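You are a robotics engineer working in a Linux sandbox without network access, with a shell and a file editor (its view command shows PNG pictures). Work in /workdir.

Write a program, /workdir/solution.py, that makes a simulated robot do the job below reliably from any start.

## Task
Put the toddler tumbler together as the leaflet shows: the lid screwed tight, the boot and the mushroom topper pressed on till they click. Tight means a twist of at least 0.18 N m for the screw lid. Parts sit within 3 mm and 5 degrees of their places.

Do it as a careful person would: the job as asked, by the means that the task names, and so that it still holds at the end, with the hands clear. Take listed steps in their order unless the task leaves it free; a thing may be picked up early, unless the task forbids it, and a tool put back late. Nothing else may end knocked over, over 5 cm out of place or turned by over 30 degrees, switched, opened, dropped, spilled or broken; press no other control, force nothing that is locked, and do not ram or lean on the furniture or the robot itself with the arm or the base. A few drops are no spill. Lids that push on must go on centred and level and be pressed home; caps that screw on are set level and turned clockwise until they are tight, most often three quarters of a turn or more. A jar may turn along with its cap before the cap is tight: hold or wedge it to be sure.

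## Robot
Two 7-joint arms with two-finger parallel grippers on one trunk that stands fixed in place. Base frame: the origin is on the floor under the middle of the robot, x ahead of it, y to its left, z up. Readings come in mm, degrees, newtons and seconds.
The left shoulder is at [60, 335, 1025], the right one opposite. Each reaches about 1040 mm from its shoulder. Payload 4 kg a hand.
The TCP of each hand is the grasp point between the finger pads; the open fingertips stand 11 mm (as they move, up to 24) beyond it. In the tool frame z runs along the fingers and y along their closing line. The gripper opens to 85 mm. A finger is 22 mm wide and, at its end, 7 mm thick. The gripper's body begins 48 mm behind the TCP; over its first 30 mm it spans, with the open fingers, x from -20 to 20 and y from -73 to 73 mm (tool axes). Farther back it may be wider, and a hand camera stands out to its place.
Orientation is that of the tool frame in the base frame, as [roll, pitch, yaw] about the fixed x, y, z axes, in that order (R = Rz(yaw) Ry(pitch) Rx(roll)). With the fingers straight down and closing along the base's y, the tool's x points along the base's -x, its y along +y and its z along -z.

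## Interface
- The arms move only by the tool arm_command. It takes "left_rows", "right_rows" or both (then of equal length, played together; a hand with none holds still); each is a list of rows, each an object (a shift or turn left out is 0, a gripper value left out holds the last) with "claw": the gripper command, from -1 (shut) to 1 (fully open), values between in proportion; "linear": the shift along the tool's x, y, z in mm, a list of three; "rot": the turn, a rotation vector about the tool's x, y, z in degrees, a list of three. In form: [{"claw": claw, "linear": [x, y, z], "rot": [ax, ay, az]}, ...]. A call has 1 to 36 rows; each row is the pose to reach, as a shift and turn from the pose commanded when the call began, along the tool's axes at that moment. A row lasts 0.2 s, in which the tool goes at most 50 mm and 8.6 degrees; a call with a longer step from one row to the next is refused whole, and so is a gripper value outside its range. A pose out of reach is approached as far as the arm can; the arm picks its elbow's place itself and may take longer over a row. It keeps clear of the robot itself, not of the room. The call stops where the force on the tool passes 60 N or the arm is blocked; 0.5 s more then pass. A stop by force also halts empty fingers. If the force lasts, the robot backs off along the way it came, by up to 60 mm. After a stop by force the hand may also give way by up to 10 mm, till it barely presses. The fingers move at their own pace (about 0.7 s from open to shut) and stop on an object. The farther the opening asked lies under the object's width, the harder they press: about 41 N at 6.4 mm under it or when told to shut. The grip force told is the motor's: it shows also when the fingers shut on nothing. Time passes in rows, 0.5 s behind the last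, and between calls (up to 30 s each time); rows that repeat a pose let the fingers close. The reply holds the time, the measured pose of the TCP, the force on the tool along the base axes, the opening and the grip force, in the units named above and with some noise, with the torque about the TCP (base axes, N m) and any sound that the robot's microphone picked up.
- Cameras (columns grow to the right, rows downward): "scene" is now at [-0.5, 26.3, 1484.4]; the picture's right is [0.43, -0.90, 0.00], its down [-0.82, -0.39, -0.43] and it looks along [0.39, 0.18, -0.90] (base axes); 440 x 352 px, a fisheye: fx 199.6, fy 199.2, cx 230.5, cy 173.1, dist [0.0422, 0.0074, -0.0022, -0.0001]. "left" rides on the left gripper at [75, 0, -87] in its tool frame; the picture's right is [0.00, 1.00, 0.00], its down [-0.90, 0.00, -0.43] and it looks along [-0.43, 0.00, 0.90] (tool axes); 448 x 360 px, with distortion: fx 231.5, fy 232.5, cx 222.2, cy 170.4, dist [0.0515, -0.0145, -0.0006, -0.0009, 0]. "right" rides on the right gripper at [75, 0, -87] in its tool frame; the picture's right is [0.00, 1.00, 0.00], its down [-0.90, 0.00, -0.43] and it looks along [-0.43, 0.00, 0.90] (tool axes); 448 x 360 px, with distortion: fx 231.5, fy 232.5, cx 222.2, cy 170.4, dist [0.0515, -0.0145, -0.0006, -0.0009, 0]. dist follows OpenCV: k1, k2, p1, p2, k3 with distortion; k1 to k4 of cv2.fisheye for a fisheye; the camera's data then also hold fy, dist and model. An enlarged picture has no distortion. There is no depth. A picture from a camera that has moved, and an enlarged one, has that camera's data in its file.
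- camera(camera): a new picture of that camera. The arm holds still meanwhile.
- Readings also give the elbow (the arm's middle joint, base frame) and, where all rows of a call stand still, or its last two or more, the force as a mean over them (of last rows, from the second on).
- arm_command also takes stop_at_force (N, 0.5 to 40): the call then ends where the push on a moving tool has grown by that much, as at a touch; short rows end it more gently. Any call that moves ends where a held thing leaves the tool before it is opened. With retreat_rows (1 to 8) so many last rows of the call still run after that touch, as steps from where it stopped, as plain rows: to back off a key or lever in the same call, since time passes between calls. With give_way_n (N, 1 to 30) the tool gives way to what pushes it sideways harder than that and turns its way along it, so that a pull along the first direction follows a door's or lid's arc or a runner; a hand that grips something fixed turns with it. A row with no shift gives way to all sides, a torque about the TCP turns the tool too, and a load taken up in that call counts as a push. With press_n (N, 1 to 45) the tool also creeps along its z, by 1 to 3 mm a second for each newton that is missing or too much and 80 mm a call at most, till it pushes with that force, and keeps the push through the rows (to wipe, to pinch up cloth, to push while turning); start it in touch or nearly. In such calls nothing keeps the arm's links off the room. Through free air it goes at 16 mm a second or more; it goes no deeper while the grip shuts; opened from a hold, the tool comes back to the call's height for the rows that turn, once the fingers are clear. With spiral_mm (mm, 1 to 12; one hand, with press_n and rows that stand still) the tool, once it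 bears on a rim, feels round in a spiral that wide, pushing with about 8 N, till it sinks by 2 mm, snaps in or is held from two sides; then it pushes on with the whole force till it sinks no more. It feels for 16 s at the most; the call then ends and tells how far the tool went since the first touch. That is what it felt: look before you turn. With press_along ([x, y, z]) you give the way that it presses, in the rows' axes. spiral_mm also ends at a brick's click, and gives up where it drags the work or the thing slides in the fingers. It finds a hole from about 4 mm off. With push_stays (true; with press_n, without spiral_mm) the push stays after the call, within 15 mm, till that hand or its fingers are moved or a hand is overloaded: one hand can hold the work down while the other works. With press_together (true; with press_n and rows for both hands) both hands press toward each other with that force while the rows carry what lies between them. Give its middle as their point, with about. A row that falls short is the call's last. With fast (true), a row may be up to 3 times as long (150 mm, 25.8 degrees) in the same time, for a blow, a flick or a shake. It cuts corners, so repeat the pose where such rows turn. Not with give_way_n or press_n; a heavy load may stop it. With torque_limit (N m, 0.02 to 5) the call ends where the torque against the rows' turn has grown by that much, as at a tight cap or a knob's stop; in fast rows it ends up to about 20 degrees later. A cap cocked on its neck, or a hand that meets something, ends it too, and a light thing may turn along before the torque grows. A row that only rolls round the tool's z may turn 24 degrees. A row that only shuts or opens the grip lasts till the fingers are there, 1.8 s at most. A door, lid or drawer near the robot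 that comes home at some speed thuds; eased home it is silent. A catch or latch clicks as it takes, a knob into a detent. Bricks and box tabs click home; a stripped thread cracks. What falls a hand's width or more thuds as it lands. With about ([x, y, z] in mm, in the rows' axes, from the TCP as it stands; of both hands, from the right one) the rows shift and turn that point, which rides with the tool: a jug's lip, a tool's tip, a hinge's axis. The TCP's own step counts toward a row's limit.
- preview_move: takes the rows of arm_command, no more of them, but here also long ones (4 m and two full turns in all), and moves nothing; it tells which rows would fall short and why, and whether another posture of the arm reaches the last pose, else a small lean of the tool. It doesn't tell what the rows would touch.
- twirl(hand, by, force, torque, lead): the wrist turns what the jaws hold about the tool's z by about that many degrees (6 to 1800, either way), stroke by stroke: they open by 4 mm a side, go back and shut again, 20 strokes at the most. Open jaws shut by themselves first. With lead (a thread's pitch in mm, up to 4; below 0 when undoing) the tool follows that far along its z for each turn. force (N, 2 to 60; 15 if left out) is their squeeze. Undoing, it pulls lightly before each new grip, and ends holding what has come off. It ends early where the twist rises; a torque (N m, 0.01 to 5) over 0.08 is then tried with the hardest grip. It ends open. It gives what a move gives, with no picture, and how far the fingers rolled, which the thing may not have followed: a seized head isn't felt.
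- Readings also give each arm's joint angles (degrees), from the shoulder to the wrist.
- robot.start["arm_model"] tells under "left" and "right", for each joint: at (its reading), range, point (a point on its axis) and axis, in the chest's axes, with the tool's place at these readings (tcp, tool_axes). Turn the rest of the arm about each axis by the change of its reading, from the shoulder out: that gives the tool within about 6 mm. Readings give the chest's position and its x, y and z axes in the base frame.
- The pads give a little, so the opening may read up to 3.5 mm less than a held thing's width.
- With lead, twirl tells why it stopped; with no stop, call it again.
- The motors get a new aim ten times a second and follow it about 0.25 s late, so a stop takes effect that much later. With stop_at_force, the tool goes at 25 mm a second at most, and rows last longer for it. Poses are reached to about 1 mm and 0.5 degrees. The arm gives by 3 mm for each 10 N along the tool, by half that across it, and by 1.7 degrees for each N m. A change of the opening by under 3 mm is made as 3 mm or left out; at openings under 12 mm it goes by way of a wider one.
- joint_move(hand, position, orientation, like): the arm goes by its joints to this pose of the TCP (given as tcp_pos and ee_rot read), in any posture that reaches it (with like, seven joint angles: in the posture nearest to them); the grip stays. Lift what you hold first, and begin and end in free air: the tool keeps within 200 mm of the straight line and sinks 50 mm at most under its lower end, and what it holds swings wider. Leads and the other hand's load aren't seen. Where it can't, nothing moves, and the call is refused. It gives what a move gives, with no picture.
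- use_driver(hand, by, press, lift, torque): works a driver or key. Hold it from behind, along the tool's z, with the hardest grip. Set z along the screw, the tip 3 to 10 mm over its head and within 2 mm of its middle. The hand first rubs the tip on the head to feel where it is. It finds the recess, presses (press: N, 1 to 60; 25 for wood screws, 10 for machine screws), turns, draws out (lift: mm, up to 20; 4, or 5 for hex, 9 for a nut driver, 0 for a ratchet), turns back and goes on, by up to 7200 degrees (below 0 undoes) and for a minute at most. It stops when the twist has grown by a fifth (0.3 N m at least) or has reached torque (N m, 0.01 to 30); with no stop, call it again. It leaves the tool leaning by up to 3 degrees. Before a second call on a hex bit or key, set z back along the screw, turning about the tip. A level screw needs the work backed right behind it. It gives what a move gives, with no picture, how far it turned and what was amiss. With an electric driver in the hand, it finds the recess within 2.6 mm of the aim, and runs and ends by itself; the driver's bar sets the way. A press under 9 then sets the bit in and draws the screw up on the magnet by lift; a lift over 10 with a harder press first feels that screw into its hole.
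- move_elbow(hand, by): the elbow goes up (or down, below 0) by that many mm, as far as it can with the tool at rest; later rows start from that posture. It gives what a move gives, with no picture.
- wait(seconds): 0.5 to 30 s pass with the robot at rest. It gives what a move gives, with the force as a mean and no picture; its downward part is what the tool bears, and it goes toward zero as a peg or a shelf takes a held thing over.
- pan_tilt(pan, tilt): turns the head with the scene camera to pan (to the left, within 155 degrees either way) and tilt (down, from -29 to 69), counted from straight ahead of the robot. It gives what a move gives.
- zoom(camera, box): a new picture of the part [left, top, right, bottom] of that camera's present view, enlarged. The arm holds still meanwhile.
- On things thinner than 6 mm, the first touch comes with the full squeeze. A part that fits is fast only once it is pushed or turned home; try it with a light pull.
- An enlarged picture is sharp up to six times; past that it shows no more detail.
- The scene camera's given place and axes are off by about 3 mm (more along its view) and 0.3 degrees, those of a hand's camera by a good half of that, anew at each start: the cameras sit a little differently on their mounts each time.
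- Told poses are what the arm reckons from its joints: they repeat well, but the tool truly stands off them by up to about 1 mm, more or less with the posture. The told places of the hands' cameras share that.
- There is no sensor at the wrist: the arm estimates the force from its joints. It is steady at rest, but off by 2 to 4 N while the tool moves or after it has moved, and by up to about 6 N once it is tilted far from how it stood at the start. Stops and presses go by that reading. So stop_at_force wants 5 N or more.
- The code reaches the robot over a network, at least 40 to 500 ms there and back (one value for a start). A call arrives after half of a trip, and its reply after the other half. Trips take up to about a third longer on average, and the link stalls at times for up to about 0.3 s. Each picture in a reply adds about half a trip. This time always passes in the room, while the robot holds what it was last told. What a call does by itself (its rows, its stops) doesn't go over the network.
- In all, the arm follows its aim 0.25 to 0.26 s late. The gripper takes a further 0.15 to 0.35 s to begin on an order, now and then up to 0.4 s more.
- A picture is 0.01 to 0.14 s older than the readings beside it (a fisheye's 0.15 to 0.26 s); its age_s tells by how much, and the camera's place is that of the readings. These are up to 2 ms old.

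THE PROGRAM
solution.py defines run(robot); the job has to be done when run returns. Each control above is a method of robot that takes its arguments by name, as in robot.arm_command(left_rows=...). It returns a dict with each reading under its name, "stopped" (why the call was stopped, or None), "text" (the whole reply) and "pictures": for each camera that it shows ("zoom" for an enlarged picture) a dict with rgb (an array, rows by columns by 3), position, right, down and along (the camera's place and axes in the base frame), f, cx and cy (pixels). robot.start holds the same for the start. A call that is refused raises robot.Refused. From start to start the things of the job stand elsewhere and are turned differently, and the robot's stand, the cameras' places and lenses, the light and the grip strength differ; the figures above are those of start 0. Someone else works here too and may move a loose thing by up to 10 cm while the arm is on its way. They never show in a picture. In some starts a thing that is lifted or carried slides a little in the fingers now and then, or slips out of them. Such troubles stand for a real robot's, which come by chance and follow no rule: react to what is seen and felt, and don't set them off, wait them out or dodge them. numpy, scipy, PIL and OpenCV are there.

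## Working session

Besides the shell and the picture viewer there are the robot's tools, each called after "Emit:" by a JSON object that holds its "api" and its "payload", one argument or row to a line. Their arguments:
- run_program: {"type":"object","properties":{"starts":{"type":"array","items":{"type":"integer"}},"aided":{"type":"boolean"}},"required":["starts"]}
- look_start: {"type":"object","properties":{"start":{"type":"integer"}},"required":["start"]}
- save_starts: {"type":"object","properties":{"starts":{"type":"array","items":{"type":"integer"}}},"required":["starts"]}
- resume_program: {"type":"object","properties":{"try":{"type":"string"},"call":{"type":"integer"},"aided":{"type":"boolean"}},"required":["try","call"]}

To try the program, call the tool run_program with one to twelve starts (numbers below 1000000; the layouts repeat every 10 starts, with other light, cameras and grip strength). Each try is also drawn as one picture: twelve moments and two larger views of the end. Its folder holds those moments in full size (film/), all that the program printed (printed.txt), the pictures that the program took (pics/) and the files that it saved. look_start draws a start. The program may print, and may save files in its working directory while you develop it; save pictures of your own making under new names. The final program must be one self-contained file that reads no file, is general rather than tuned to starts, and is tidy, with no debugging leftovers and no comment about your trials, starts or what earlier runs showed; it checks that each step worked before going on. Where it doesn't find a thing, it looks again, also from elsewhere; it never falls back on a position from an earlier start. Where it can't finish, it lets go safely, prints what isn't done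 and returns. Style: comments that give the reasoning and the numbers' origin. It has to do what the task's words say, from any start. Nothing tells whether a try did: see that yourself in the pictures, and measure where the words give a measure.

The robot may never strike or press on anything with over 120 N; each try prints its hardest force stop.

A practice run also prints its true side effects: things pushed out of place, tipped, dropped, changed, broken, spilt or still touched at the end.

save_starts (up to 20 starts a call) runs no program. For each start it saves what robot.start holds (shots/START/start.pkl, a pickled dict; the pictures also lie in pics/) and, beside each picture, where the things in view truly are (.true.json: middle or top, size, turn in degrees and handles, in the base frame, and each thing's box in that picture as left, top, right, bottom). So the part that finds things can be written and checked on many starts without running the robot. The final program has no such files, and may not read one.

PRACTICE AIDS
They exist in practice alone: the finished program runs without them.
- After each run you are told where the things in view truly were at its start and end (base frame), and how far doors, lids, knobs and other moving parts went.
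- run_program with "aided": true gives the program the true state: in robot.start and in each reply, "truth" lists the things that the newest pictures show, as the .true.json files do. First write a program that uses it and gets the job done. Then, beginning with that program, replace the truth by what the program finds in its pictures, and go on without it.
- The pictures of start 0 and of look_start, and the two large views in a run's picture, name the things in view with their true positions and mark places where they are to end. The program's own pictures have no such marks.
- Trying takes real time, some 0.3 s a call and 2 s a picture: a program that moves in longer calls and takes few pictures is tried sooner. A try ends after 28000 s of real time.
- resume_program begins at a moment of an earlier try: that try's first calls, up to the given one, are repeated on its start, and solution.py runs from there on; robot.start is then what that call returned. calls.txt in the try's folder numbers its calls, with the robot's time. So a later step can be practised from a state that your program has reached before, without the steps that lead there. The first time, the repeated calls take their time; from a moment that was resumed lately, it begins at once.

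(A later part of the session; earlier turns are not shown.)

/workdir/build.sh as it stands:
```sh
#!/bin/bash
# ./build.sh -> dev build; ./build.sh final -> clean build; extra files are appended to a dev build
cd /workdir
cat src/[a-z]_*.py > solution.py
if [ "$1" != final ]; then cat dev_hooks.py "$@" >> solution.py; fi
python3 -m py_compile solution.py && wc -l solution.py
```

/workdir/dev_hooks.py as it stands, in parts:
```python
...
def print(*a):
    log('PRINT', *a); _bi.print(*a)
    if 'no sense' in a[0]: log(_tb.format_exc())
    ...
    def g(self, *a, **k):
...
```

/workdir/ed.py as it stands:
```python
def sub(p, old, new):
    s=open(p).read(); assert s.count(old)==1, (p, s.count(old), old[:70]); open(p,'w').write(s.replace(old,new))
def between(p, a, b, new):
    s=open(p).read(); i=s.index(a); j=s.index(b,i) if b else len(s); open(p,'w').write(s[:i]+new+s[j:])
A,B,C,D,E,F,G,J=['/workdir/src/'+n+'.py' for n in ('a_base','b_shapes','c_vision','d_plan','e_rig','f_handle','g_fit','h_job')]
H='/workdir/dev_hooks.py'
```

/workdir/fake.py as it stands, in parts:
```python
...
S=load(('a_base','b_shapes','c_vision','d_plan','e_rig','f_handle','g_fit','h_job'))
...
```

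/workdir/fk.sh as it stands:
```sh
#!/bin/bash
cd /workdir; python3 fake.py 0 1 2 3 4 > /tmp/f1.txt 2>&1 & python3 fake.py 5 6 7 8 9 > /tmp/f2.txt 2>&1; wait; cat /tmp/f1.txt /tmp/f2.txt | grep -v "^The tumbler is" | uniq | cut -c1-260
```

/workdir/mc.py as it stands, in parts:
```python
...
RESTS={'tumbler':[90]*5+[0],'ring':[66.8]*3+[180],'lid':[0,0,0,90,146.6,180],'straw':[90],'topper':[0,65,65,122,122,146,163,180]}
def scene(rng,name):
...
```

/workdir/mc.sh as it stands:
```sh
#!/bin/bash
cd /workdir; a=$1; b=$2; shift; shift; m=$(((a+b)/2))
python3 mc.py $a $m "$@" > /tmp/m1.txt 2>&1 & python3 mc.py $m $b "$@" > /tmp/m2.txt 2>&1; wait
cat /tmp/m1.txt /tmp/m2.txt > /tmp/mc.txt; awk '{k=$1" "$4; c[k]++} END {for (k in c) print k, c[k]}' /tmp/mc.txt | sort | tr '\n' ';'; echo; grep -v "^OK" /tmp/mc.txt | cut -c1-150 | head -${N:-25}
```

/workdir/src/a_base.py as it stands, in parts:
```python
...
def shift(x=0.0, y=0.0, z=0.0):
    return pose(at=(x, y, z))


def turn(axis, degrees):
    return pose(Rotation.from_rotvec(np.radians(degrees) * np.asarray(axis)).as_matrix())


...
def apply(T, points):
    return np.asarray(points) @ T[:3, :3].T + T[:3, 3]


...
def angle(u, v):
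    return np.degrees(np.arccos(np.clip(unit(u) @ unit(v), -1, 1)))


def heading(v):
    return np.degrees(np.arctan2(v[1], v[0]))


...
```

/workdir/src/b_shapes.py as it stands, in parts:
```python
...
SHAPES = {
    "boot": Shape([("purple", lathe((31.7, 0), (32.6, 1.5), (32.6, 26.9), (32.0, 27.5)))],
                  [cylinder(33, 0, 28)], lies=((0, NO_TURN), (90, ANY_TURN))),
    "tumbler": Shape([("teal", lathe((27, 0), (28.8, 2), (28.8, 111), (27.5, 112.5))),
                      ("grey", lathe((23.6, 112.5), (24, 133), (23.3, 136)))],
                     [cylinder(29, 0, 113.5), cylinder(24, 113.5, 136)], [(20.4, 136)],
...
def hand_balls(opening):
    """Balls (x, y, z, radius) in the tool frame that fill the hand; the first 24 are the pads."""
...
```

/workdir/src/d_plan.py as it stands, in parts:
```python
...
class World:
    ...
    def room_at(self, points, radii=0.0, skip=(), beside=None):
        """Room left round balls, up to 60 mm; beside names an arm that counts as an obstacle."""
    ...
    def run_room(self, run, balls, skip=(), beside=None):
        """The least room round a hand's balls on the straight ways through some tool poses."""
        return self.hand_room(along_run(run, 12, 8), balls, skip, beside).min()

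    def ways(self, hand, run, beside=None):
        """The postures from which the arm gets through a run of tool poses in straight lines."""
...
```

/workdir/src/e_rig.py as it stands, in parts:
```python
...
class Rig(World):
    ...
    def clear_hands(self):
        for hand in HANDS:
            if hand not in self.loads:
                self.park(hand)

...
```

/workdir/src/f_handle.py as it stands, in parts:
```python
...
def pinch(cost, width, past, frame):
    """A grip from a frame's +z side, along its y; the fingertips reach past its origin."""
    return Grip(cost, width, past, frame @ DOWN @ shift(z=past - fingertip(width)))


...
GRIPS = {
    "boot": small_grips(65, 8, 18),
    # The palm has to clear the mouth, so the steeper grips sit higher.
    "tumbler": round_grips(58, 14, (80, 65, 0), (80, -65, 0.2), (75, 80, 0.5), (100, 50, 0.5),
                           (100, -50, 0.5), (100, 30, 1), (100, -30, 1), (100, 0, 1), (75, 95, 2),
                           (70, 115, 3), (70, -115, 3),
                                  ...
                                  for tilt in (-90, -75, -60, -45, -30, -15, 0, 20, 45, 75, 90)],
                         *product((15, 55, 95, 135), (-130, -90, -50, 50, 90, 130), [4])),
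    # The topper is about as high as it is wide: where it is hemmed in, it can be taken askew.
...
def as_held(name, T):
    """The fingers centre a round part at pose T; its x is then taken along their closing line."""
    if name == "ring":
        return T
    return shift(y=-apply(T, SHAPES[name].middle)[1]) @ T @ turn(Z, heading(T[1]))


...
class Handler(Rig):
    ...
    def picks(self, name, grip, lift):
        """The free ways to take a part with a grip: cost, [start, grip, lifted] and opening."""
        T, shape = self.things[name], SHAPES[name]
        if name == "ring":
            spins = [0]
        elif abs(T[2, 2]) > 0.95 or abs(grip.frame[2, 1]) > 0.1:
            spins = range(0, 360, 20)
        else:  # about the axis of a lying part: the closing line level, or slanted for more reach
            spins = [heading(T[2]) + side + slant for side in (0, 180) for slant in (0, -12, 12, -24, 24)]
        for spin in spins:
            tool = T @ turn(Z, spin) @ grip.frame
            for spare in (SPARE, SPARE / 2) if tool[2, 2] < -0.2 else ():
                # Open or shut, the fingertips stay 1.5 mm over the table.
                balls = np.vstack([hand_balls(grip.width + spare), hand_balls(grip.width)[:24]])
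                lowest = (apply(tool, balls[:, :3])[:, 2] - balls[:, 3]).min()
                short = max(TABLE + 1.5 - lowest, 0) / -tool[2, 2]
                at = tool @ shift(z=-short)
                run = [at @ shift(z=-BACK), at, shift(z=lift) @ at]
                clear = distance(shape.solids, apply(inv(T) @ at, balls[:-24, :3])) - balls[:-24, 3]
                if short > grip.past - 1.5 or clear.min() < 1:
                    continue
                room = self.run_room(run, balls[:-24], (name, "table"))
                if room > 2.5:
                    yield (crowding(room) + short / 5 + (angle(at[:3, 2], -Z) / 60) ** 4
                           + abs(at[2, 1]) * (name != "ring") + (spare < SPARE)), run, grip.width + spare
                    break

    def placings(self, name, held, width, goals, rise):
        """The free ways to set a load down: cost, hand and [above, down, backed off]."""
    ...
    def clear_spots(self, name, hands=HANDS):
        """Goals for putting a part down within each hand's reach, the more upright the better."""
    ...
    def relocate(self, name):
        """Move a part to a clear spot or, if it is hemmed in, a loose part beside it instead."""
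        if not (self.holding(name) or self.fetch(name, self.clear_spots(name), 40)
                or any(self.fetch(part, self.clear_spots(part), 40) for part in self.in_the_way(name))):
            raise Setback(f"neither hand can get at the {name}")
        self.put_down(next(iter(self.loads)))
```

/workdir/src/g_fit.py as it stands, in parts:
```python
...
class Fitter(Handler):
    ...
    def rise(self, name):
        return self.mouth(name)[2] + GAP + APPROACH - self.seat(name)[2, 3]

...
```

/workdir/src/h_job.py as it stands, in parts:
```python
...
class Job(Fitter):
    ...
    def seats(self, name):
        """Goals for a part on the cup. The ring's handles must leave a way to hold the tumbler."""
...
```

```bash
cd /workdir && cat src/h_job.py; cat dev_hooks.py; cat fake.py
```

```text
# ----------------------------------------------------------------------------------- the job

# Where the fingertips press: their opening, and the height of that face on the part. They stand on
# the tumbler's rim (radius 20 to 24), on the lid beside the topper, or shut on the topper's crown.
PRESS_ON = {"tumbler": (37.0, 136.0), "lid": (40.0, 22.8), "topper": (0.0, 27.0)}
TIGHT = 0.36  # twice the twist asked for, as the wrists' estimate is off by 0.1 N m or so
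STROKE = 90  # the lid is turned a quarter at a time: that much wrist travel is always to be had
LID_OPEN = 68  # the fingers' opening round the 57 mm lid
GOES = 8  # at each step


class Job(Fitter):
    def __init__(self, robot):
        super().__init__(robot)
        self.done = []

    def overhead(self, hands, height, opening, turns=(0,)):
        """Runs for an upright hand that comes down the cup's axis to a height, and turns there."""
        crown = upper_part(self.seated[-1], self.things[self.seated[-1]], 0)[:, 2].max()
        above = max(45, crown + 20 + fingertip(opening) - height)
        balls, options = hand_balls(opening), []
        for yaw in range(0, 360, 15):
            tool = shift(*self.things["boot"][:2, 3], height) @ turn(Z, yaw) @ DOWN
            run = [shift(z=above) @ tool] + [tool @ turn(Z, by) for by in turns]
            for hand in hands:
                room = self.run_room(run, balls, self.seated, OTHER[hand])
                if room > 0:
                    options.append((crowding(room), hand, run))
        return options

    def recentre(self, hand, name):
        """Measure the cup's place by one of its parts, with the hand that is about to go there."""
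        view = self.view(hand, upper_part(name, self.things[name], 15))
        T = self.find([view], name, [self.things[name]], (3, 3, 0.3, 0, 0, 0))
        if T is None:
            raise Setback(f"the {name} isn't where it was")
        self.shift_cup((T - self.things[name])[:3, 3])

    def press(self, name):
        """Press on a part with the fingertips, straight down and ever harder, till it sounds."""
        opening, top = PRESS_ON[name]
        height = TABLE + SEAT[name] + top + fingertip(opening)
        hand, run = self.go(self.overhead(HANDS, height, opening), f"press the {name}")
        self.recentre(hand, name)
        tool = pose(run[1][:3, :3], (*apply(self.things[name], top * Z)[:2], height))
        sounds = self.sounds
        with self.visit(hand, opening):
            self.settle(hand, shift(z=8) @ tool)
            if abs(self.lower(hand, tool)) > 6:
                raise Setback(f"the fingertips didn't come down on the {name}")
            touch = self.tool[hand]
            for force in range(13, 46, 4):
                if self.sounds > sounds:
                    return
                # The arm yields sideways as it pushes, which would tip the cup: steer against it.
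                drift = (inv(self.tool[hand]) @ touch)[:3, 3] * (0.5, 0.5, 0)
                self.rows(hand, [{"linear": drift.tolist()}] * 5, press_n=force)
            if self.sounds == sounds:  # press_n ends at 45 N, and 2.5 mm more add 8 N
                self.rows(hand, [{"linear": [0, 0, 2.5]}] * 3)

    def click_home(self, places, snaps):
        """Press at some places in turn, till so many snap fits have been heard to hold."""
        for name in places:
            if self.snaps < snaps:
                self.press(name)
        if self.snaps < snaps:
            raise Setback(f"the {places[0]} didn't click home")

    def holders(self):
        """What it costs each hand to hold the tumbler, for the other one has to reach the lid."""
        tool = shift(*self.things["boot"][:2, 3], TABLE + SEAT["lid"] + 30) @ DOWN
        return {hand: self.cheapest([(0, OTHER[hand], [shift(z=55) @ tool @ turn(Z, yaw)])
                                     for yaw in (-90, 0, 90)]) for hand in HANDS}

    def holds(self, holders, ring, skews=(-15, 0, 15)):
        """Runs for a hand that takes the tumbler from the side, between the ring's handles."""
        options, balls = [], hand_balls(70)
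        for side, skew, (height, dip) in product((90, -90), skews, ((50, 15), (65, 8), (80, 5), (80, 12))):
            frame = shift(*ring[:2, 3], TABLE + height) @ turn(Z, heading(ring[:, 0]) + side + skew)
            tool = pinch(0, 58, 12, frame @ turn(Y, 90 - dip)).frame
            run = [tool @ shift(z=-BACK), tool]
            with self.suppose(ring=ring):
                room = self.run_room(run, balls, ("tumbler", "boot", "lid"))
            # Its camera has to stay under the hand that turns the lid.
            crown = apply(tool, (80, 0, -94))[2] - TABLE
            if room > 3:
                options += [(cost + crowding(room) + max(crown - 140, 0) / 25, hand, run)
                            for hand, cost in holders.items()]
        return options

    def seats(self, name):
        """Goals for a part on the cup. The ring's handles must leave a way to hold the tumbler."""
        goals = [(0, self.seat(name) @ turn(Z, yaw)) for yaw in range(0, 360, 20)]
        if name != "ring":
            return goals
        holders = self.holders()
        costs = [min(self.cheapest(self.holds(holders, T, (0,))), 50) for _, T in goals[:9]]
        return [(cost - min(costs), T) for cost, (_, T) in zip(2 * costs, goals)]

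    def lid_grip(self):
        """The tool's place for turning the lid: the tips stay 5 mm over its foot and the ring."""
        return self.things["lid"][:3, 3] + (5 + fingertip(57)) * Z

    @contextmanager
    def hands_on_lid(self):
        """One hand holds the tumbler; gives the other, over the lid, and its turn for a stroke."""
        self.clear_hands()
        holder, run = self.go(self.holds(self.holders(), self.things["ring"]), "hold the tumbler")
        grip = inv(self.seat("tumbler")) @ run[1]
        self.recentre(holder, "tumbler")
        with self.visit(holder, 70):
            if self.move(holder, self.seat("tumbler") @ grip, 4, stop_at_force=9):
                raise Setback("the holding hand met something")
            self.grip(holder, 0)
            if abs(self.opening[holder] - 58) > 4:
                raise Setback("the tumbler isn't held")
            self.booked[holder] = []
            hand, run = self.go(self.overhead([OTHER[holder]], self.lid_grip()[2], LID_OPEN, (0, STROKE)),
                                "turn the lid")
            self.recentre(hand, "lid")
            with self.visit(hand, LID_OPEN):
                self.settle(hand, pose(run[1][:3, :3], self.lid_grip()))
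                yield hand, run[1][:3, :3]

    def stroke(self, hand, start, by, opening):
        """Grip the lid, turn it along its thread and let go; gives the twist at the end.

        The pads slipping is what limits the twist. A stop by torque would spring back, against
        the thread.
        """
        self.move(hand, pose(start, self.lid_grip()), 10, 22)
        self.settle(hand, pose(start, self.lid_grip()))
        self.grip(hand, opening)
        lid = self.things["lid"]
        height = np.clip(lid[2, 3] - TABLE - PITCH * by / 360, SEAT["lid"], SEAT["lid"] + LID_LOOSE)
        sink, lid[2, 3] = lid[2, 3] - TABLE - height, TABLE + height
        self.move(hand, self.tool[hand] @ shift(z=sink) @ turn(Z, by), 10, 10)
        # Both wrists feel the twist. What goes when the fingers open is free of their bias.
        twist = self.twist[hand] - self.twist[OTHER[hand]]
        self.grip(hand, LID_OPEN)
        return (twist - self.twist[hand] + self.twist[OTHER[hand]]) / 2

    def tighten(self):
        """Turn the lid till two strokes running end tight: twice the thread's two turns at most."""
        with self.hands_on_lid() as (hand, start):
            # Asked 5.5 mm under the lid's width, the pads slip at about 0.5 N m, which does no
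            # harm. If they slip too early, they get a firmer grip.
            twist, opening = 0, 51.5
            for _ in range(16):
                last, twist = twist, self.stroke(hand, start, 25 if twist > TIGHT else STROKE, opening)
                if min(last, twist) > TIGHT:
                    return True
                opening -= 0.7 * (TIGHT / 2 < twist < TIGHT)
        return False

    def unscrew(self):
        """Undo the lid by more than the thread's two turns; strokes that slip don't count."""
        with self.hands_on_lid() as (hand, start):
            free = 0
            for _ in range(20):
                free += self.stroke(hand, start @ turn(Z, STROKE)[:3, :3], -STROKE, 0) > -TIGHT
                if free == 10:
                    self.perched.add(self.seated.pop())
                    return

    def screw(self):
        tight = self.tighten()
        self.confirm("lid", self.things["lid"])
        if self.things["lid"][2, 3] > TABLE + SEAT["lid"] + 3:
            self.unscrew()
            raise Setback("the lid has jammed or missed its thread")
        if not tight:
            raise Setback("the lid isn't tight yet")

    def lean(self, hand, above):
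        """Where the lid's hole and the topper's cap are, as a hand above sees from two sides."""
        names = "lid", "topper"
        region = np.vstack([upper_part(name, self.things[name], 10) for name in names])
        views = []
        for by in (90, 0):
            self.move(hand, above @ turn(Z, by), 10, 22)
            views.append(self.view(hand, region, doubt=0.5))
        lid, topper = (Body(SHAPES[name], self.things[name], (3, 3, 2, tilt, tilt, 0))
                       for name, tilt in zip(names, (0, 2)))
        fit(views, [lid, topper] + self.bodies(names))
        if not (lid.shows() and topper.shows()):
            raise Setback("the topper isn't where it was")
        return apply(lid.pose, 30 * Z), apply(topper.pose, 16 * Z)

    def straighten(self):
        """The straw has play in the lid, and pressing may leave it leaning: ease it upright."""
        opening = 29 + SPARE
        height = TABLE + SEAT["topper"] + 8 + fingertip(29)
        hand, run = self.go(self.overhead(HANDS, height, opening, (0, 90)), "look at the topper")
        for go in range(4):
            hole, cap = self.lean(hand, run[0])
            if angle(cap - hole, Z) < 1.2 + 0.3 * go:  # its foot is then within 3 mm of the axis
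                return
            with self.visit(hand, opening):
                self.settle(hand, pose(run[1][:3, :3], (*cap[:2], height)))
                self.grip(hand, 29 - SQUEEZE["topper"])
                # The straw's foot is lifted off the floor meanwhile, or it would drag the cup.
                upright = shift(*hole) @ swing(cap - hole, Z) @ shift(*-hole) @ self.tool[hand]
                for T in (shift(z=5) @ self.tool[hand], shift(z=5) @ upright, shift(z=1) @ upright):
                    self.move(hand, T, 2, 2)
        raise Setback("the straw stays leaning")

    def site_boot(self):
        """The cup is built where the boot stands, if that leaves both hands reach and room."""
        for _ in range(3):
            boot = self.things["boot"]
            if boot[2, 2] > 0.95 and self.site_cost("boot", boot[None, :3, 3])[0] < 1.5 + self.setbacks:
                return
            self.relocate("boot")
            self.clear_hands()
            self.survey(["boot"])
        raise Setback("the boot has no good place")

    def install(self, name):
        for hand, load in list(self.loads.items()):
            if load.name != name or name == "boot" or self.fumbles >= MAX_FUMBLES:
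                self.put_down(hand)
        if name in ("boot", "tumbler") and not self.loads:
            self.site_boot()
        if name == "boot":
            self.seated = [name]
            return
        if not self.holding(name) and not self.fetch(name, self.seats(name), self.rise(name)):
            self.relocate(name)
            raise Setback(f"the {name} had to be laid down afresh")
        self.insert(name, self.seats(name))

    def step(self, name):
        """One step of the leaflet, from wherever an earlier go at it has left things."""
        self.survey(FIXTURES + PARTS if name == "boot" else (name, "boot"))
        if "boot" not in self.things and not self.holding("boot"):
            raise Setback("the boot can't be found")
        if name in self.seated[1:] or name not in self.things and not self.holding(name):
            self.inspect(name)
        else:
            self.install(name)
        self.clear_hands()
        if name == "tumbler":
            self.click_home(["tumbler"], 1)
        elif name == "lid":
            self.screw()
        elif name == "topper":
            # If the boot has popped off meanwhile, it is pressed home again by way of the lid.
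            self.click_home(["topper", "lid"], 2)
            self.straighten()

    def prepare(self):
        self.call("pan_tilt", pan=0, tilt=48)  # the whole of the table within reach is in view
        self.lens["scene"] = self.call("camera", camera="scene")["pictures"]["scene"]
        for hand in HANDS:
            self.calibrate(hand)

    def let_go(self):
        """Put down what is held: at a clear spot or, with no way to one, right below the hand."""
        for hand in list(self.loads):
            if self.setbacks < GOES / 2:
                self.put_down(hand)
            else:
                self.lower(hand, shift(z=TABLE - self.tool[hand][2, 3]) @ self.tool[hand])
                self.release(hand)
        self.clear_hands()

    def attempt(self, action, *arguments):
        """Do something, afresh after each setback; False if it never works."""
        for setbacks in range(GOES):
            self.setbacks = setbacks
            try:
                self.clear_hands()
                action(*arguments)
                return True
            except Setback as setback:
                print(f"Setback: {setback}.")
            except (LookupError, ValueError, cv2.error) as error:  # as from a view of nothing
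                print(f"Setback: what was seen makes no sense ({error!r}).")
        return False

    def work(self):
        for name in PARTS[len(self.done):]:
            if not self.attempt(self.step, name):
                break
            self.done.append(name)
        self.attempt(self.let_go)
        left = PARTS[len(self.done):]
        print(f"Not done: {', '.join(left)}." if left else "The tumbler is put together.")


def run(robot):
    job = Job(robot)
    job.attempt(job.prepare)
    job.work()


# ============================================================ development hooks (not shipped)
import time as _t, traceback as _tb, builtins as _bi, pickle as _pk, os as _os
np.set_printoptions(precision=2, suppress=True, linewidth=200)
_LOG = open('log.txt', 'w', buffering=1)
def log(*a): _LOG.write(' '.join(map(str, a)) + '\n')
def print(*a):
    log('PRINT', *a); _bi.print(*a)
    if 'no sense' in a[0]: log(_tb.format_exc())
_NAMES = {"silicone boot": "boot", "toddler tumbler": "tumbler", "handle ring": "ring", "screw lid": "lid",
         "drinking straw": "straw", "mushroom topper": "topper", "straw holder": "holder", "wooden stand": "stand", "leaflet": "leaflet"}
_S = {'n': 0, 'time': 0, 'truth': {}, 'pic': 0, 'depth': 0, 'fits': None, 'job': None}
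def _mid(name, T): return apply(T, (0, 0, -34) if name == 'ring' else SHAPES[name].middle)
def _tr(name):
    t = _S['truth'].get(name)
    return '' if not t else f"TRUE {t['centre']} tilt {t['tilt']} yaw {t['yaw']}"
_call = Rig.call
def call(self, control, **a):
    _S['job'] = self
    orig = getattr(self.robot, control)
    class R:
        Refused = self.robot.Refused
    box = {}
    def wrapped(**kw):
        box['r'] = orig(**kw); return box['r']
    robot, self.robot = self.robot, R
    setattr(R, control, staticmethod(wrapped))
    try:
        return _call(self, control, **a)
    finally:
        self.robot = robot
        r = box.get('r') or {}
        _S['n'] += bool(r)
        if not r: log('      REFUSED', control, {k: np.round(v).tolist() if k in ('position', 'orientation', 'like') else str(v)[:100] for k, v in a.items()})
        for t in r.get('truth') or []:
            n = _NAMES.get(t['name'])
            if n:
                o = _S['truth'].get(n)
                if o and norm(np.subtract(o['centre'], t['centre'])) > 6 and n not in [l.name for l in self.loads.values()] and n not in self.seated:
                    log('      !! moved', n, o['centre'], '->', t['centre'], t['tilt'])
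                _S['truth'][n] = t
        for hh, l in self.loads.items():
            t = next((t for t in r.get('truth') or [] if _NAMES.get(t['name']) == l.name), None)
            if t:
                now = apply(inv(self.tool[hh]), t['centre']); key, old = _S.get('inhand', (None, None))
                if key == (hh, l.name) and norm(now - old) > 2.2: log('      !! slid', l.name, now - old, 'tilt', t['tilt'], 'at', t['centre'])
                _S['inhand'] = (hh, l.name), now
        if not self.loads: _S.pop('inhand', None)
        if 'left_tcp_pos' in r:
            _S['time'] = r['time_s']
            h = a.get('hand') or ('left' if 'left_rows' in a else 'right')
            ex = [x for x in r['text'].split('\n') if x.startswith(('heard', 'left the', 'went'))]
            opts = {k: v for k, v in a.items() if k not in ('left_rows', 'right_rows', 'hand', 'position', 'orientation', 'like')}
            rows = a.get(h + '_rows')
            what = '' if rows is None else f"claw{(rows[0]['claw']+1)*42.5:.0f}" if 'claw' in rows[0] else f"x{len(rows)}"
            if 'like' in a: what = f"dev{np.abs(np.subtract(r[h + '_joint angles'], a['like'])).max():.0f}"
            log(f"      #{_S['n']} {r['time_s']} {control[:5]} {h[0]} {what} {opts or ''} p{r[h+'_tcp_pos']} F{r[h+'_contact_force']} T{r[h+'_ft_torque'][2]}/{r[OTHER[h]+'_ft_torque'][2]} op{r[h+'_opening']}/{r[h+'_grip_force']}", (r['stopped'] or '')[:110], *ex)
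Rig.call = call
_fit = fit
def fit(views, bodies):
    start = [b.pose for b in bodies]
    _fit(views, bodies)
    _S['fits'] = (views, bodies, start)
def _draw(tag):
    views, bodies, start = _S['fits']
    ims = []
    for view in views:
        im = view.rgb.copy()
        for b in bodies:
            if b.doubt is None: continue
            pts, n, c = outline(view, b, bodies)
            if len(pts) < 4: continue
            uv = view.project(apply(b.place(view), pts)); miss, sc = find_edges(view, uv, n, c, 0, 2.5)
            for p, m, s in zip(uv, miss, sc):
                cv2.circle(im, tuple(p.round().astype(int).tolist()), 1, (0, 255, 0) if s > .15 and abs(m) < 1.5 else (255, 0, 255), -1)
        ims.append(cv2.resize(im, (448, 360)))
    _S['pic'] += 1
    cv2.imwrite(f"v{_S['pic']:03d}_{tag}.jpg", np.hstack(ims)[:, :, ::-1])
    with open(f"v{_S['pic']:03d}_{tag}.pkl", 'wb') as f:
        nm = {id(s): n for n, s in SHAPES.items()}
        _pk.dump(([(v.rgb, v.camera, v.f, v.centre, v.frames, v.balls, v.doubt) for v in views],
                  [(nm.get(id(b.shape)), p, b.doubt, b.carrier) for b, p in zip(bodies, start)], dict(_S['truth'])), f)
    if tag == 'measure' and len(bodies) > 1 and bodies[1].pivot is not None:
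        at = apply(bodies[0].place(views[0]), np.zeros(3)); o = bodies[0].errors(views[0], at) - bodies[1].errors(views[0], at)
        log('    doubts', np.linalg.svd(o[:2])[1], len(views))
    for b, p in zip(bodies, start):
        if b.doubt is not None:
            n = nm.get(id(b.shape)); P = b.place(views[0])
            if n in _NAMES.values():
                log(f"    v{_S['pic']} {n} mid {_mid(n, P)} tilt {angle(P[:3,2], Z):.1f} moved {apply(b.pose, b.shape.middle) - apply(p, b.shape.middle)} rot {rotvec(b.pose @ inv(p))} seen {np.array(b.seen).round(2).tolist()}", _tr(n))
def _wrap(cls, name, after=None):
    f = getattr(cls, name, None)
    if f is None: return
    def g(self, *a, **k):
        t0 = _t.process_time(); _S['fits'] = None
        log(' ' * _S['depth'] + f">{name}", *[x for x in a if isinstance(x, (str, int, float))], f"t={_S['time']} #{_S['n']}")
        if name in ('step', 'insert', 'screw', 'press', 'straighten'):
            d = {k: v for k, v in self.__dict__.items() if k not in ('robot', 'arms', 'room', 'loads', 'lens')}
            d['lens'] = {c: {**p, 'rgb': np.broadcast_to(np.uint8(0), p['rgb'].shape).shape} for c, p in self.lens.items()}
            _pk.dump((d, {h: tuple(l) for h, l in self.loads.items()}, 'unseen' in self.room, _S['start'], _S['n']), open(f"state_{_S['n']}.pkl", 'wb'))
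        _S['depth'] += 1; r = None
        try:
            r = f(self, *a, **k); return r
        finally:
            _S['depth'] -= 1
            if after: after(self, r, *a)
            if _t.process_time() - t0 > 3: log(' ' * _S['depth'] + f"<{name} cpu {_t.process_time() - t0:.1f}")
    setattr(cls, name, g)
def _pic(tag): return lambda self, r, *a: _S['fits'] and _draw(tag)
def _after_survey(self, r, *a):
    log('   ', ' | '.join(f"{n} {_mid(n, T).round().astype(int).tolist()}" + (f" e{(_mid(n, T) - _S['truth'][n]['centre']).round().astype(int).tolist()}" if n in _S['truth'] and n != 'leaflet' else '') for n, T in self.things.items()), np.round(self.edges))
def _after_plan(self, r, name, *a):
    if r:
        G = inv(self.things[name]) @ r[2][1]
        log('    plan', r[0], 'tool z', r[2][1][:3, 2], 'in part: z', G[:3, 2], 'x', G[:3, 0], 'at', G[:3, 3], 'lift', (r[2][2] - r[2][1])[2, 3].round(), 'open', r[3], 'q', r[4].round())
    else: log('    NO PLAN')
for _n in ('step', 'fetch', 'take', 'carry', 'insert', 'press', 'screw', 'relocate', 'put_down', 'release', 'lower', 'watch', 'tighten', 'inspect', 'site_boot'): _wrap(Job, _n)
for _n in ('measure', 'confirm', 'recentre', 'last_look', 'find_load'): _wrap(Job, _n, _pic(_n))
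def _after_lean(self, r, *a):
    _S['fits'] and _draw('lean')
    if r: log('    LEAN', round(angle(r[1] - r[0], Z), 1), (r[1] - r[0])[:2], 'true', *[np.subtract(_S['truth'][n]['centre'], _S['truth']['lid']['centre'])[:2] for n in ('topper', 'straw') if n in _S['truth']], _S['truth'].get('topper', {}).get('tilt'))
_wrap(Job, 'lean', _after_lean); _wrap(Job, 'straighten')
_stroke = Job.stroke
def stroke(self, *a):
    r = _stroke(self, *a); log('    TWIST', round(r, 2), a[2:]); return r
Job.stroke = stroke
_find = Handler.find
def find(self, views, name, guesses, doubt, carrier=None, least=0.5):
    r = _find(self, views, name, guesses, doubt, carrier, least)
    if len(guesses) > 1 and r is not None: _find(self, views, name, [r], doubt, carrier, least)
    return r
Handler.find = find
def _after_look(self, r, hand, name):
    if _S['fits']:
        views, bodies, start = _S['fits']
        if name in self.things:
            b = Body(SHAPES[name], self.things[name], (1,) * 6); b.seen = [(0, 0)]
            _S['fits'] = views, [b] + bodies[1:], [b.pose] + start[1:]
        _draw('look')
_wrap(Job, 'look_closely', _after_look)
_wrap(Job, 'survey', _after_survey); _wrap(Job, 'plan', _after_plan)
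_run = run
def run(robot):
    t0 = _t.time()
    try:
        if 'RESUME' in globals():
            d, loads, unseen, start, _S['n'] = _pk.load(open('/workdir/' + RESUME, 'rb'))
            job = Job.__new__(Job); World.__init__(job, start); _S['start'] = start
            job.__dict__.update(globals().get('DEFAULTS', {})); job.__dict__.update(d); job.robot = robot
            for p in job.lens.values(): p['rgb'] = np.zeros(p['rgb'], np.uint8)
            job.loads = {h: Load(*l) for h, l in loads.items()}
            if not unseen: job.room.pop('unseen')
            globals().get('GO', Job.work)(job)
        else:
            _S['start'] = {k: robot.start[k] for k in ('arm_model', 'chest axes', 'chest position')}
            _run(robot)
    except Exception: log(_tb.format_exc()); _bi.print('CRASH', _tb.format_exc()[-400:])
    log('END', ' | '.join(f"{n} {_S['truth'][n]['centre']} {_S['truth'][n]['tilt']}" for n in PARTS if n in _S['truth']))
    log('real', round(_t.time() - t0), 'cpu', round(_t.process_time()), 'sim', _S['time'], 'calls', _S['n'])
"""kinematic stand-in: true poses, no pictures"""
from devlib import *
import time, traceback
S=load(('a_base','b_shapes','c_vision','d_plan','e_rig','f_handle','g_fit','h_job'))
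class Robot:
    class Refused(Exception): pass
    def __init__(s,start): s.start=start
class Fake(S.Job):
    def __init__(s,start,things,verbose=False):
        super().__init__(Robot(start)); s.true=things; s.notes=[]; s.legs=0; s.verbose=verbose; s.minroom=99
        for h in S.HANDS: s.tool[h]=s.arms[h].forward(s.joints[h])[2][0]
    def call(s,control,**a):
        if control=='joint_move':
            h=a['hand']; s.joints[h]=np.array(a['like']); s.legs+=1
            s.tool[h]=S.pose(S.Rotation.from_euler('xyz',a['orientation'],degrees=True).as_matrix(),a['position'])
        if control=='arm_command':
            h='left' if 'left_rows' in a else 'right'; T0=s.tool[h]
            for r in a[h+'_rows']:
                if 'claw' in r:
                    w=(r['claw']+1)*42.5
                    s.opening[h]=max(w,max(8,s.opening[h]-S.SPARE) if w<1 and s.opening[h]!=70 else 0,58 if w<1 and s.opening[h]==70 else 0); s.gripping[h]=True
                if 'linear' in r:
                    T=T0@S.shift(*r['linear'])@S.turn(r.get('rot',[0,0,0]),1); q,m=s.arms[h].follow(s.joints[h],T,4); s.joints[h]=q[0]; s.tool[h]=T
                    if m[0]>3 or s.arms[h].margin(q)[0]<1: s.notes.append(f'LIMIT {m[0]:.0f} {s.arms[h].margin(q)[0]:.0f}')
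            if 'press_n' in a: s.snaps+=1; s.sounds+=1
        return {'stopped':None,'pictures':{'scene':None}}
    def calibrate(s,h): pass
    def survey(s,w):
        s.room.pop("unseen",None)
        if not s.things: s.things=dict(s.true)
    def look_closely(s,h,n): return True
    def recentre(s,h,n): pass
    def last_look(s,*a): pass
    def confirm(s,n,T):
        s.things[n]=s.seat(n)@S.turn(S.Z,S.heading(T[:,0])) if n not in s.seated else T
        if n not in s.seated: s.seated.append(n)
    def stroke(s,*a): super().stroke(*a); s.things['lid']=s.seat('lid')@S.shift(z=-6); return 1
    def straighten(s): pass
    def measure(s,hand,good):
        if s.watcher is None:
            name,held,_=s.loads[hand]; mate=S.MATE[name][0]
            b=[S.Body(S.SHAPES[name],held,(1,),hand),S.Body(S.SHAPES[mate],s.things[mate],(1,))]+s.bodies([name,mate])
            s.watcher=s.watch([S.OTHER[hand]],(s.mouth(name)+(s.tool[hand]@held)[:3,3])/2,b,S.unit((s.tool[hand]@S.shift(0,1))[:2,3]-s.tool[hand][:2,3])@[[0,1],[-1,0]])
    def plan(s,name,goals,rise):
        t=time.time(); r=super().plan(name,goals,rise)
        if r:
            G=S.inv(s.things[name])@r[2][1]
            room=s.run_room(r[2],S.hand_balls(r[3]),(name,'table'))
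            s.notes.append(f"{name[:4]} {r[0][0]} {S.angle(G[:3,2],-S.Z)*(1 if G[2,0]>0 else -1):.0f}"+(f" x{G[0,3]:.0f}" if name=='ring' else '')+f" r{room:.0f} o{r[3]-r[1]:.0f} {time.time()-t:.0f}s")
        else: s.notes.append(name+' NOPLAN')
        return r
def tru(d,F):
    T=truth(S,d); out={}
    for n,P in F.items():   # true places, rests as found
        out[n]=P.copy()
    bias=(F['boot']-T['boot'])[:2,3]
    return {n:S.shift(*-bias)@P for n,P in out.items()}
if __name__=='__main__':
    F=pickle.load(open('data/found.pkl','rb'))
    for st in map(int,sys.argv[1:]):
        d=data(st); j=Fake(d['start'],tru(d,F[st])); j.edges=(491,-630,480 if st%10==4 else 570); t=time.time()
        try: j.attempt(j.prepare); j.work()
        except Exception: print(' '.join(traceback.format_exc().split('\n')[-5:]))
        print(st,' | '.join(j.notes),'legs',j.legs,'cup',j.things['boot'][:2,3].round(),round(time.time()-t),flush=True)
```

```bash
cd /workdir && cat > t17.py <<'EOF'
from mc import *
for seed in map(int,sys.argv[1:]):
    rng=np.random.default_rng(seed); names=list(RESTS); name=names[seed%5]
    j,desc=scene(rng,name); print(seed,desc)
    T=j.things[name]; print(' foot',T[:3,3].round(),'axis',T[:3,2].round(2))
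    skin=S.apply(T,S.SHAPES[name].skin)
    lift=next((z for z in (45,75,110) if j.room_at(skin+z*S.Z,skip=[name]).min()>22),200); print(' lift',lift)
    goals=j.clear_spots(name); print(' spots',{tuple(g[1][:2,3].round(-2)) for g in goals[:1]}, len(goals))
    np_=nw=npl=npw=0
    for grip in S.GRIPS[name]:
        picks=list(j.picks(name,grip,lift))
        if not picks: continue
        np_+=1
        hs=[h for h in S.HANDS if any(j.ways(h,p[1]) for p in picks)]
        if not hs: continue
        nw+=1
        held=S.as_held(name,S.inv(min(picks,key=lambda p:p[0])[1][1])@T)
        pl=j.placings(name,held,grip.width,goals,40)
        npl+=bool(pl)
        npw+=any(j.ways(h,r) for c,h,r in pl[::3] if h in hs)
    print(' grips with picks',np_,'ways',nw,'placings',npl,'ways',npw)
EOF
python3 t17.py 13 33 48 63 78
```

```text
13 L8 straw t90 at[689. -12.] gap-0
 foot [645.  71. 744.] axis [ 0.47 -0.88  0.  ]
 lift 200
 spots {(np.float64(600.0), np.float64(-200.0))} 72
 grips with picks 1 ways 0 placings 0 ways 0
33 L8 straw t90 at[746. -19.] gap-0
 foot [652. -14. 744.] axis [ 1.   -0.05  0.  ]
 lift 200
 spots {(np.float64(600.0), np.float64(-200.0))} 72
 grips with picks 5 ways 0 placings 0 ways 0
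48 L1 straw t90 at[822. -65.] gap-0
 foot [ 899. -119.  744.] axis [-0.82  0.58  0.  ]
 lift 45
 spots {(np.float64(600.0), np.float64(0.0))} 72
 grips with picks 8 ways 0 placings 0 ways 0
63 L4 straw t90 at[781.  14.] gap-0
 foot [778. -80. 744.] axis [0.03 1.   0.  ]
 lift 45
 spots {(np.float64(700.0), np.float64(500.0))} 72
 grips with picks 8 ways 0 placings 0 ways 0
78 L7 straw t90 at[729. -37.] gap-0
 foot [784.  39. 744.] axis [-0.59 -0.81  0.  ]
 lift 75
 spots {(np.float64(600.0), np.float64(-200.0))} 72
 grips with picks 4 ways 0 placings 0 ways 0
```

```bash
cd /workdir && cat > t18.py <<'EOF'
from mc import *
# which tool directions reach a lying straw at all (any closing line)?
for seed in map(int,sys.argv[1:]):
    rng=np.random.default_rng(seed); names=list(RESTS); name=names[seed%5]
    j,desc=scene(rng,name); T=j.things[name]; print(seed,desc,'axis',round(S.heading(T[:3,2])),'cup',j.things['boot'][:2,3].round(),'holder',j.things['holder'][:2,3].round())
    out=[]
    for h in (10,50,94,140,178):
        p=S.apply(T,h*S.Z)
        for skew in (0,20,40,60):
            ok=0
            for sk in {skew,-skew}:
              for tilt in (-60,-45,-30,-15,0,15,30,45,60):
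                for flip in (0,180):
                    tool=S.pinch(0,8,2.5,S.shift(*p)@S.turn(S.Z,S.heading(T[:3,2])+sk)@S.turn(S.Y,tilt)@S.turn(S.Z,flip)).frame
                    run=[tool@S.shift(z=-75),tool,S.shift(z=45)@tool]
                    if j.run_room(run,S.hand_balls(26),(name,'table'))>2.5 and any(j.ways(hh,run) for hh in S.HANDS): ok+=1
            out.append(ok)
        out.append('|')
    print('  ',*out)
EOF
python3 t18.py 13 33 48 63 78; grep straw /tmp/mc.txt | grep BAD | cut -c1-60
```

```text
13 L8 straw t90 at[689. -12.] gap-0 axis -62 cup [623.  10.] holder [ 714. -169.]
   7 9 5 1 | 0 0 0 0 | 0 0 0 0 | 1 4 6 8 | 1 7 8 8 |
33 L8 straw t90 at[746. -19.] gap-0 axis -3 cup [623.  10.] holder [ 714. -169.]
   0 0 0 0 | 0 0 0 1 | 0 0 0 1 | 1 6 6 10 | 1 2 9 9 |
48 L1 straw t90 at[822. -65.] gap-0 axis 145 cup [569. 174.] holder [ 811. -143.]
   0 0 0 1 | 0 4 0 0 | 4 12 6 0 | 6 11 14 10 | 5 11 16 20 |
63 L4 straw t90 at[781.  14.] gap-0 axis 88 cup [597.   0.] holder [ 715. -119.]
   0 6 2 2 | 2 5 7 7 | 0 0 0 2 | 2 8 9 2 | 0 12 8 11 |
78 L7 straw t90 at[729. -37.] gap-0 axis -126 cup [606.  10.] holder [ 734. -103.]
   3 4 3 8 | 2 5 6 6 | 0 0 5 0 | 0 0 0 0 | 6 8 8 10 |
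BAD 13 L8 straw t90 at[689. -12.] gap-0 4 {'neither hand can
BAD 33 L8 straw t90 at[746. -19.] gap-0 4 {'neither hand can
BAD 48 L1 straw t90 at[822. -65.] gap-0 4 {'neither hand can
BAD 63 L4 straw t90 at[781.  14.] gap-0 4 {'neither hand can
BAD 68 L4 straw t90 at[ 633. -120.] gap-0 4 {'the straw had 
BAD 73 L8 straw t90 at[624. -75.] gap-0 4 {'the straw had to
BAD 78 L7 straw t90 at[729. -37.] gap-0 4 {'neither hand can
BAD 83 L7 straw t90 at[733. -54.] gap-0 4 {'the straw had to
BAD 88 L5 straw t90 at[ 764. -224.] gap-0 4 {'the straw had 
BAD 93 L9 straw t90 at[734. -22.] gap-0 4 {'neither hand can
BAD 108 L0 straw t90 at[752. -62.] gap-0 4 {'the straw had t
BAD 113 L2 straw t90 at[ 633. -227.] gap-0 4 {'the straw had
BAD 123 L0 straw t90 at[704. -69.] gap-0 4 {'the straw had t
```

```bash
cd /workdir && cat > t19.py <<'EOF'
from mc import *
for seed in map(int,sys.argv[1:]):
    rng=np.random.default_rng(seed); names=list(RESTS); name=names[seed%5]
    j,desc=scene(rng,name); print(seed,desc,'cup',j.things['boot'][:2,3].round())
    j.relocate(name); j.clear_hands()
    T=j.things[name]; print(' foot',T[:3,3].round(),'axis',T[:3,2].round(2), j.notes)
    skin=S.apply(T,S.SHAPES[name].skin)
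    lift=next((z for z in (45,75,110) if j.room_at(skin+z*S.Z,skip=[name]).min()>22),200); print(' lift',lift)
    goals=j.seats(name)
    for grip in S.GRIPS[name][:11]:
        picks=list(j.picks(name,grip,lift))
        if not picks: continue
        hs=[h for h in S.HANDS if any(j.ways(h,p[1]) for p in picks)]
        held=S.as_held(name,S.inv(min(picks,key=lambda p:p[0])[1][1])@T)
        pl=j.placings(name,held,grip.width,goals,j.rise(name))
        print('  ',round(S.angle(grip.frame[:3,2],-S.Z)),len(picks),hs,len(pl),{h for c,h,r in pl if j.ways(h,r)})
EOF
python3 t19.py 68 73 88
```

```text
68 L4 straw t90 at[ 633. -120.] gap-0 cup [597.   0.]
 foot [ 580. -198.  741.] axis [ 0.64 -0.77  0.  ] ['stra r -90 r14 o18 1s']
 lift 45
73 L8 straw t90 at[624. -75.] gap-0 cup [623.  10.]
 foot [ 640. -236.  741.] axis [-0. -1.  0.] ['stra r 90 r30 o18 1s']
 lift 45
88 L5 straw t90 at[ 764. -224.] gap-0 cup [593. -51.]
 foot [ 559. -392.  741.] axis [0.87 0.5  0.  ] ['stra r 90 r16 o18 1s']
 lift 45
```

```bash
cd /workdir && python3 - <<'EOF'
from ed import *
sub(F,'''*product((15, 55, 95, 135), (-130, -90, -50, 50, 90, 130), [4])),''','''*product((10, 50, 95, 140, 178), [*range(-150, -29, 15), *range(30, 151, 15)], [4])),''')
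sub(F,'''            spins = [heading(T[2]) + side + slant for side in (0, 180) for slant in (0, -12, 12, -24, 24)]
''','''            slants = (0,) if name == "straw" else (0, -12, 12, -24, 24)
            spins = [heading(T[2]) + side + slant for side in (0, 180) for slant in slants]
''')
sub(F,'''                if short > grip.past - 1.5 or clear.min() < 1:
''','''                # The pads have to cover the part's middle. On the thin straw their corners will do.
                if short > grip.past - 1.5 and name != "straw" or clear.min() < 1:
''')
EOF
time ./mc.sh 0 40 straw
```

```text
OK straw 40;
real	3m13.476s
user	6m9.768s
sys	0m2.901s
```

```bash
cd /workdir && ./fk.sh 2>&1 | cut -c1-220; ./build.sh
```

```text
0 boot l -20 r24 o18 3s | tumb l 65 r15 o18 1s | ring l -40 x43 r17 o18 1s | lid l -20 r37 o18 1s | stra r -15 r60 o18 3s | topp l -20 r41 o18 1s legs 73 cup [580.  30.] 19
1 tumb l 65 r53 o18 1s | ring l -40 x43 r17 o18 1s | lid l -20 r24 o18 2s | stra r -30 r60 o18 2s | topp l -20 r17 o18 2s legs 59 cup [569. 174.] 15
2 tumb l 65 r60 o18 1s | ring l 90 x64 r60 o18 1s | lid r -20 r18 o18 1s | stra r -30 r60 o18 3s | topp r -20 r17 o18 1s legs 61 cup [565.  39.] 16
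3 tumb l 65 r8 o18 1s | ring l -40 x-44 r60 o18 2s | lid l -20 r40 o18 1s | stra r -15 r60 o18 3s | topp r -20 r19 o18 1s legs 54 cup [572.  46.] 15
4 boot r -20 r28 o18 3s | tumb r -65 r60 o18 1s | ring l -55 x43 r4 o18 1s | lid r -20 r39 o18 1s | stra r -15 r60 o18 2s | topp l -20 r20 o18 1s legs 66 cup [595.  -0.] 20
5 tumb l -65 r16 o18 1s | ring l -25 x-44 r60 o18 3s | lid l -20 r51 o18 2s | stra r -15 r60 o18 2s | topp l -20 r49 o18 1s legs 54 cup [593. -51.] 13
6 tumb r 80 r34 o18 1s | ring l -40 x-44 r44 o18 2s | lid l -20 r48 o18 1s | stra l -30 r60 o18 3s | topp l -20 r60 o18 1s legs 63 cup [600.  43.] 22
7 tumb r 65 r19 o18 1s | ring l -40 x-44 r60 o18 2s | lid l -20 r55 o18 1s | stra r -30 r60 o18 2s | topp l -20 r60 o18 1s legs 53 cup [606.  10.] 13
8 tumb l 80 r17 o18 1s | ring l -25 x-44 r58 o18 3s | lid l -20 r38 o18 1s | stra r -30 r60 o18 2s | topp l -20 r59 o18 1s legs 57 cup [623.  10.] 13
9 tumb r 90 r3 o18 1s | ring l -25 x44 r40 o18 3s | lid r -20 r60 o18 2s | stra r -30 r60 o18 2s | topp l -20 r59 o18 1s legs 62 cup [624.   2.] 17
2179 solution.py
```

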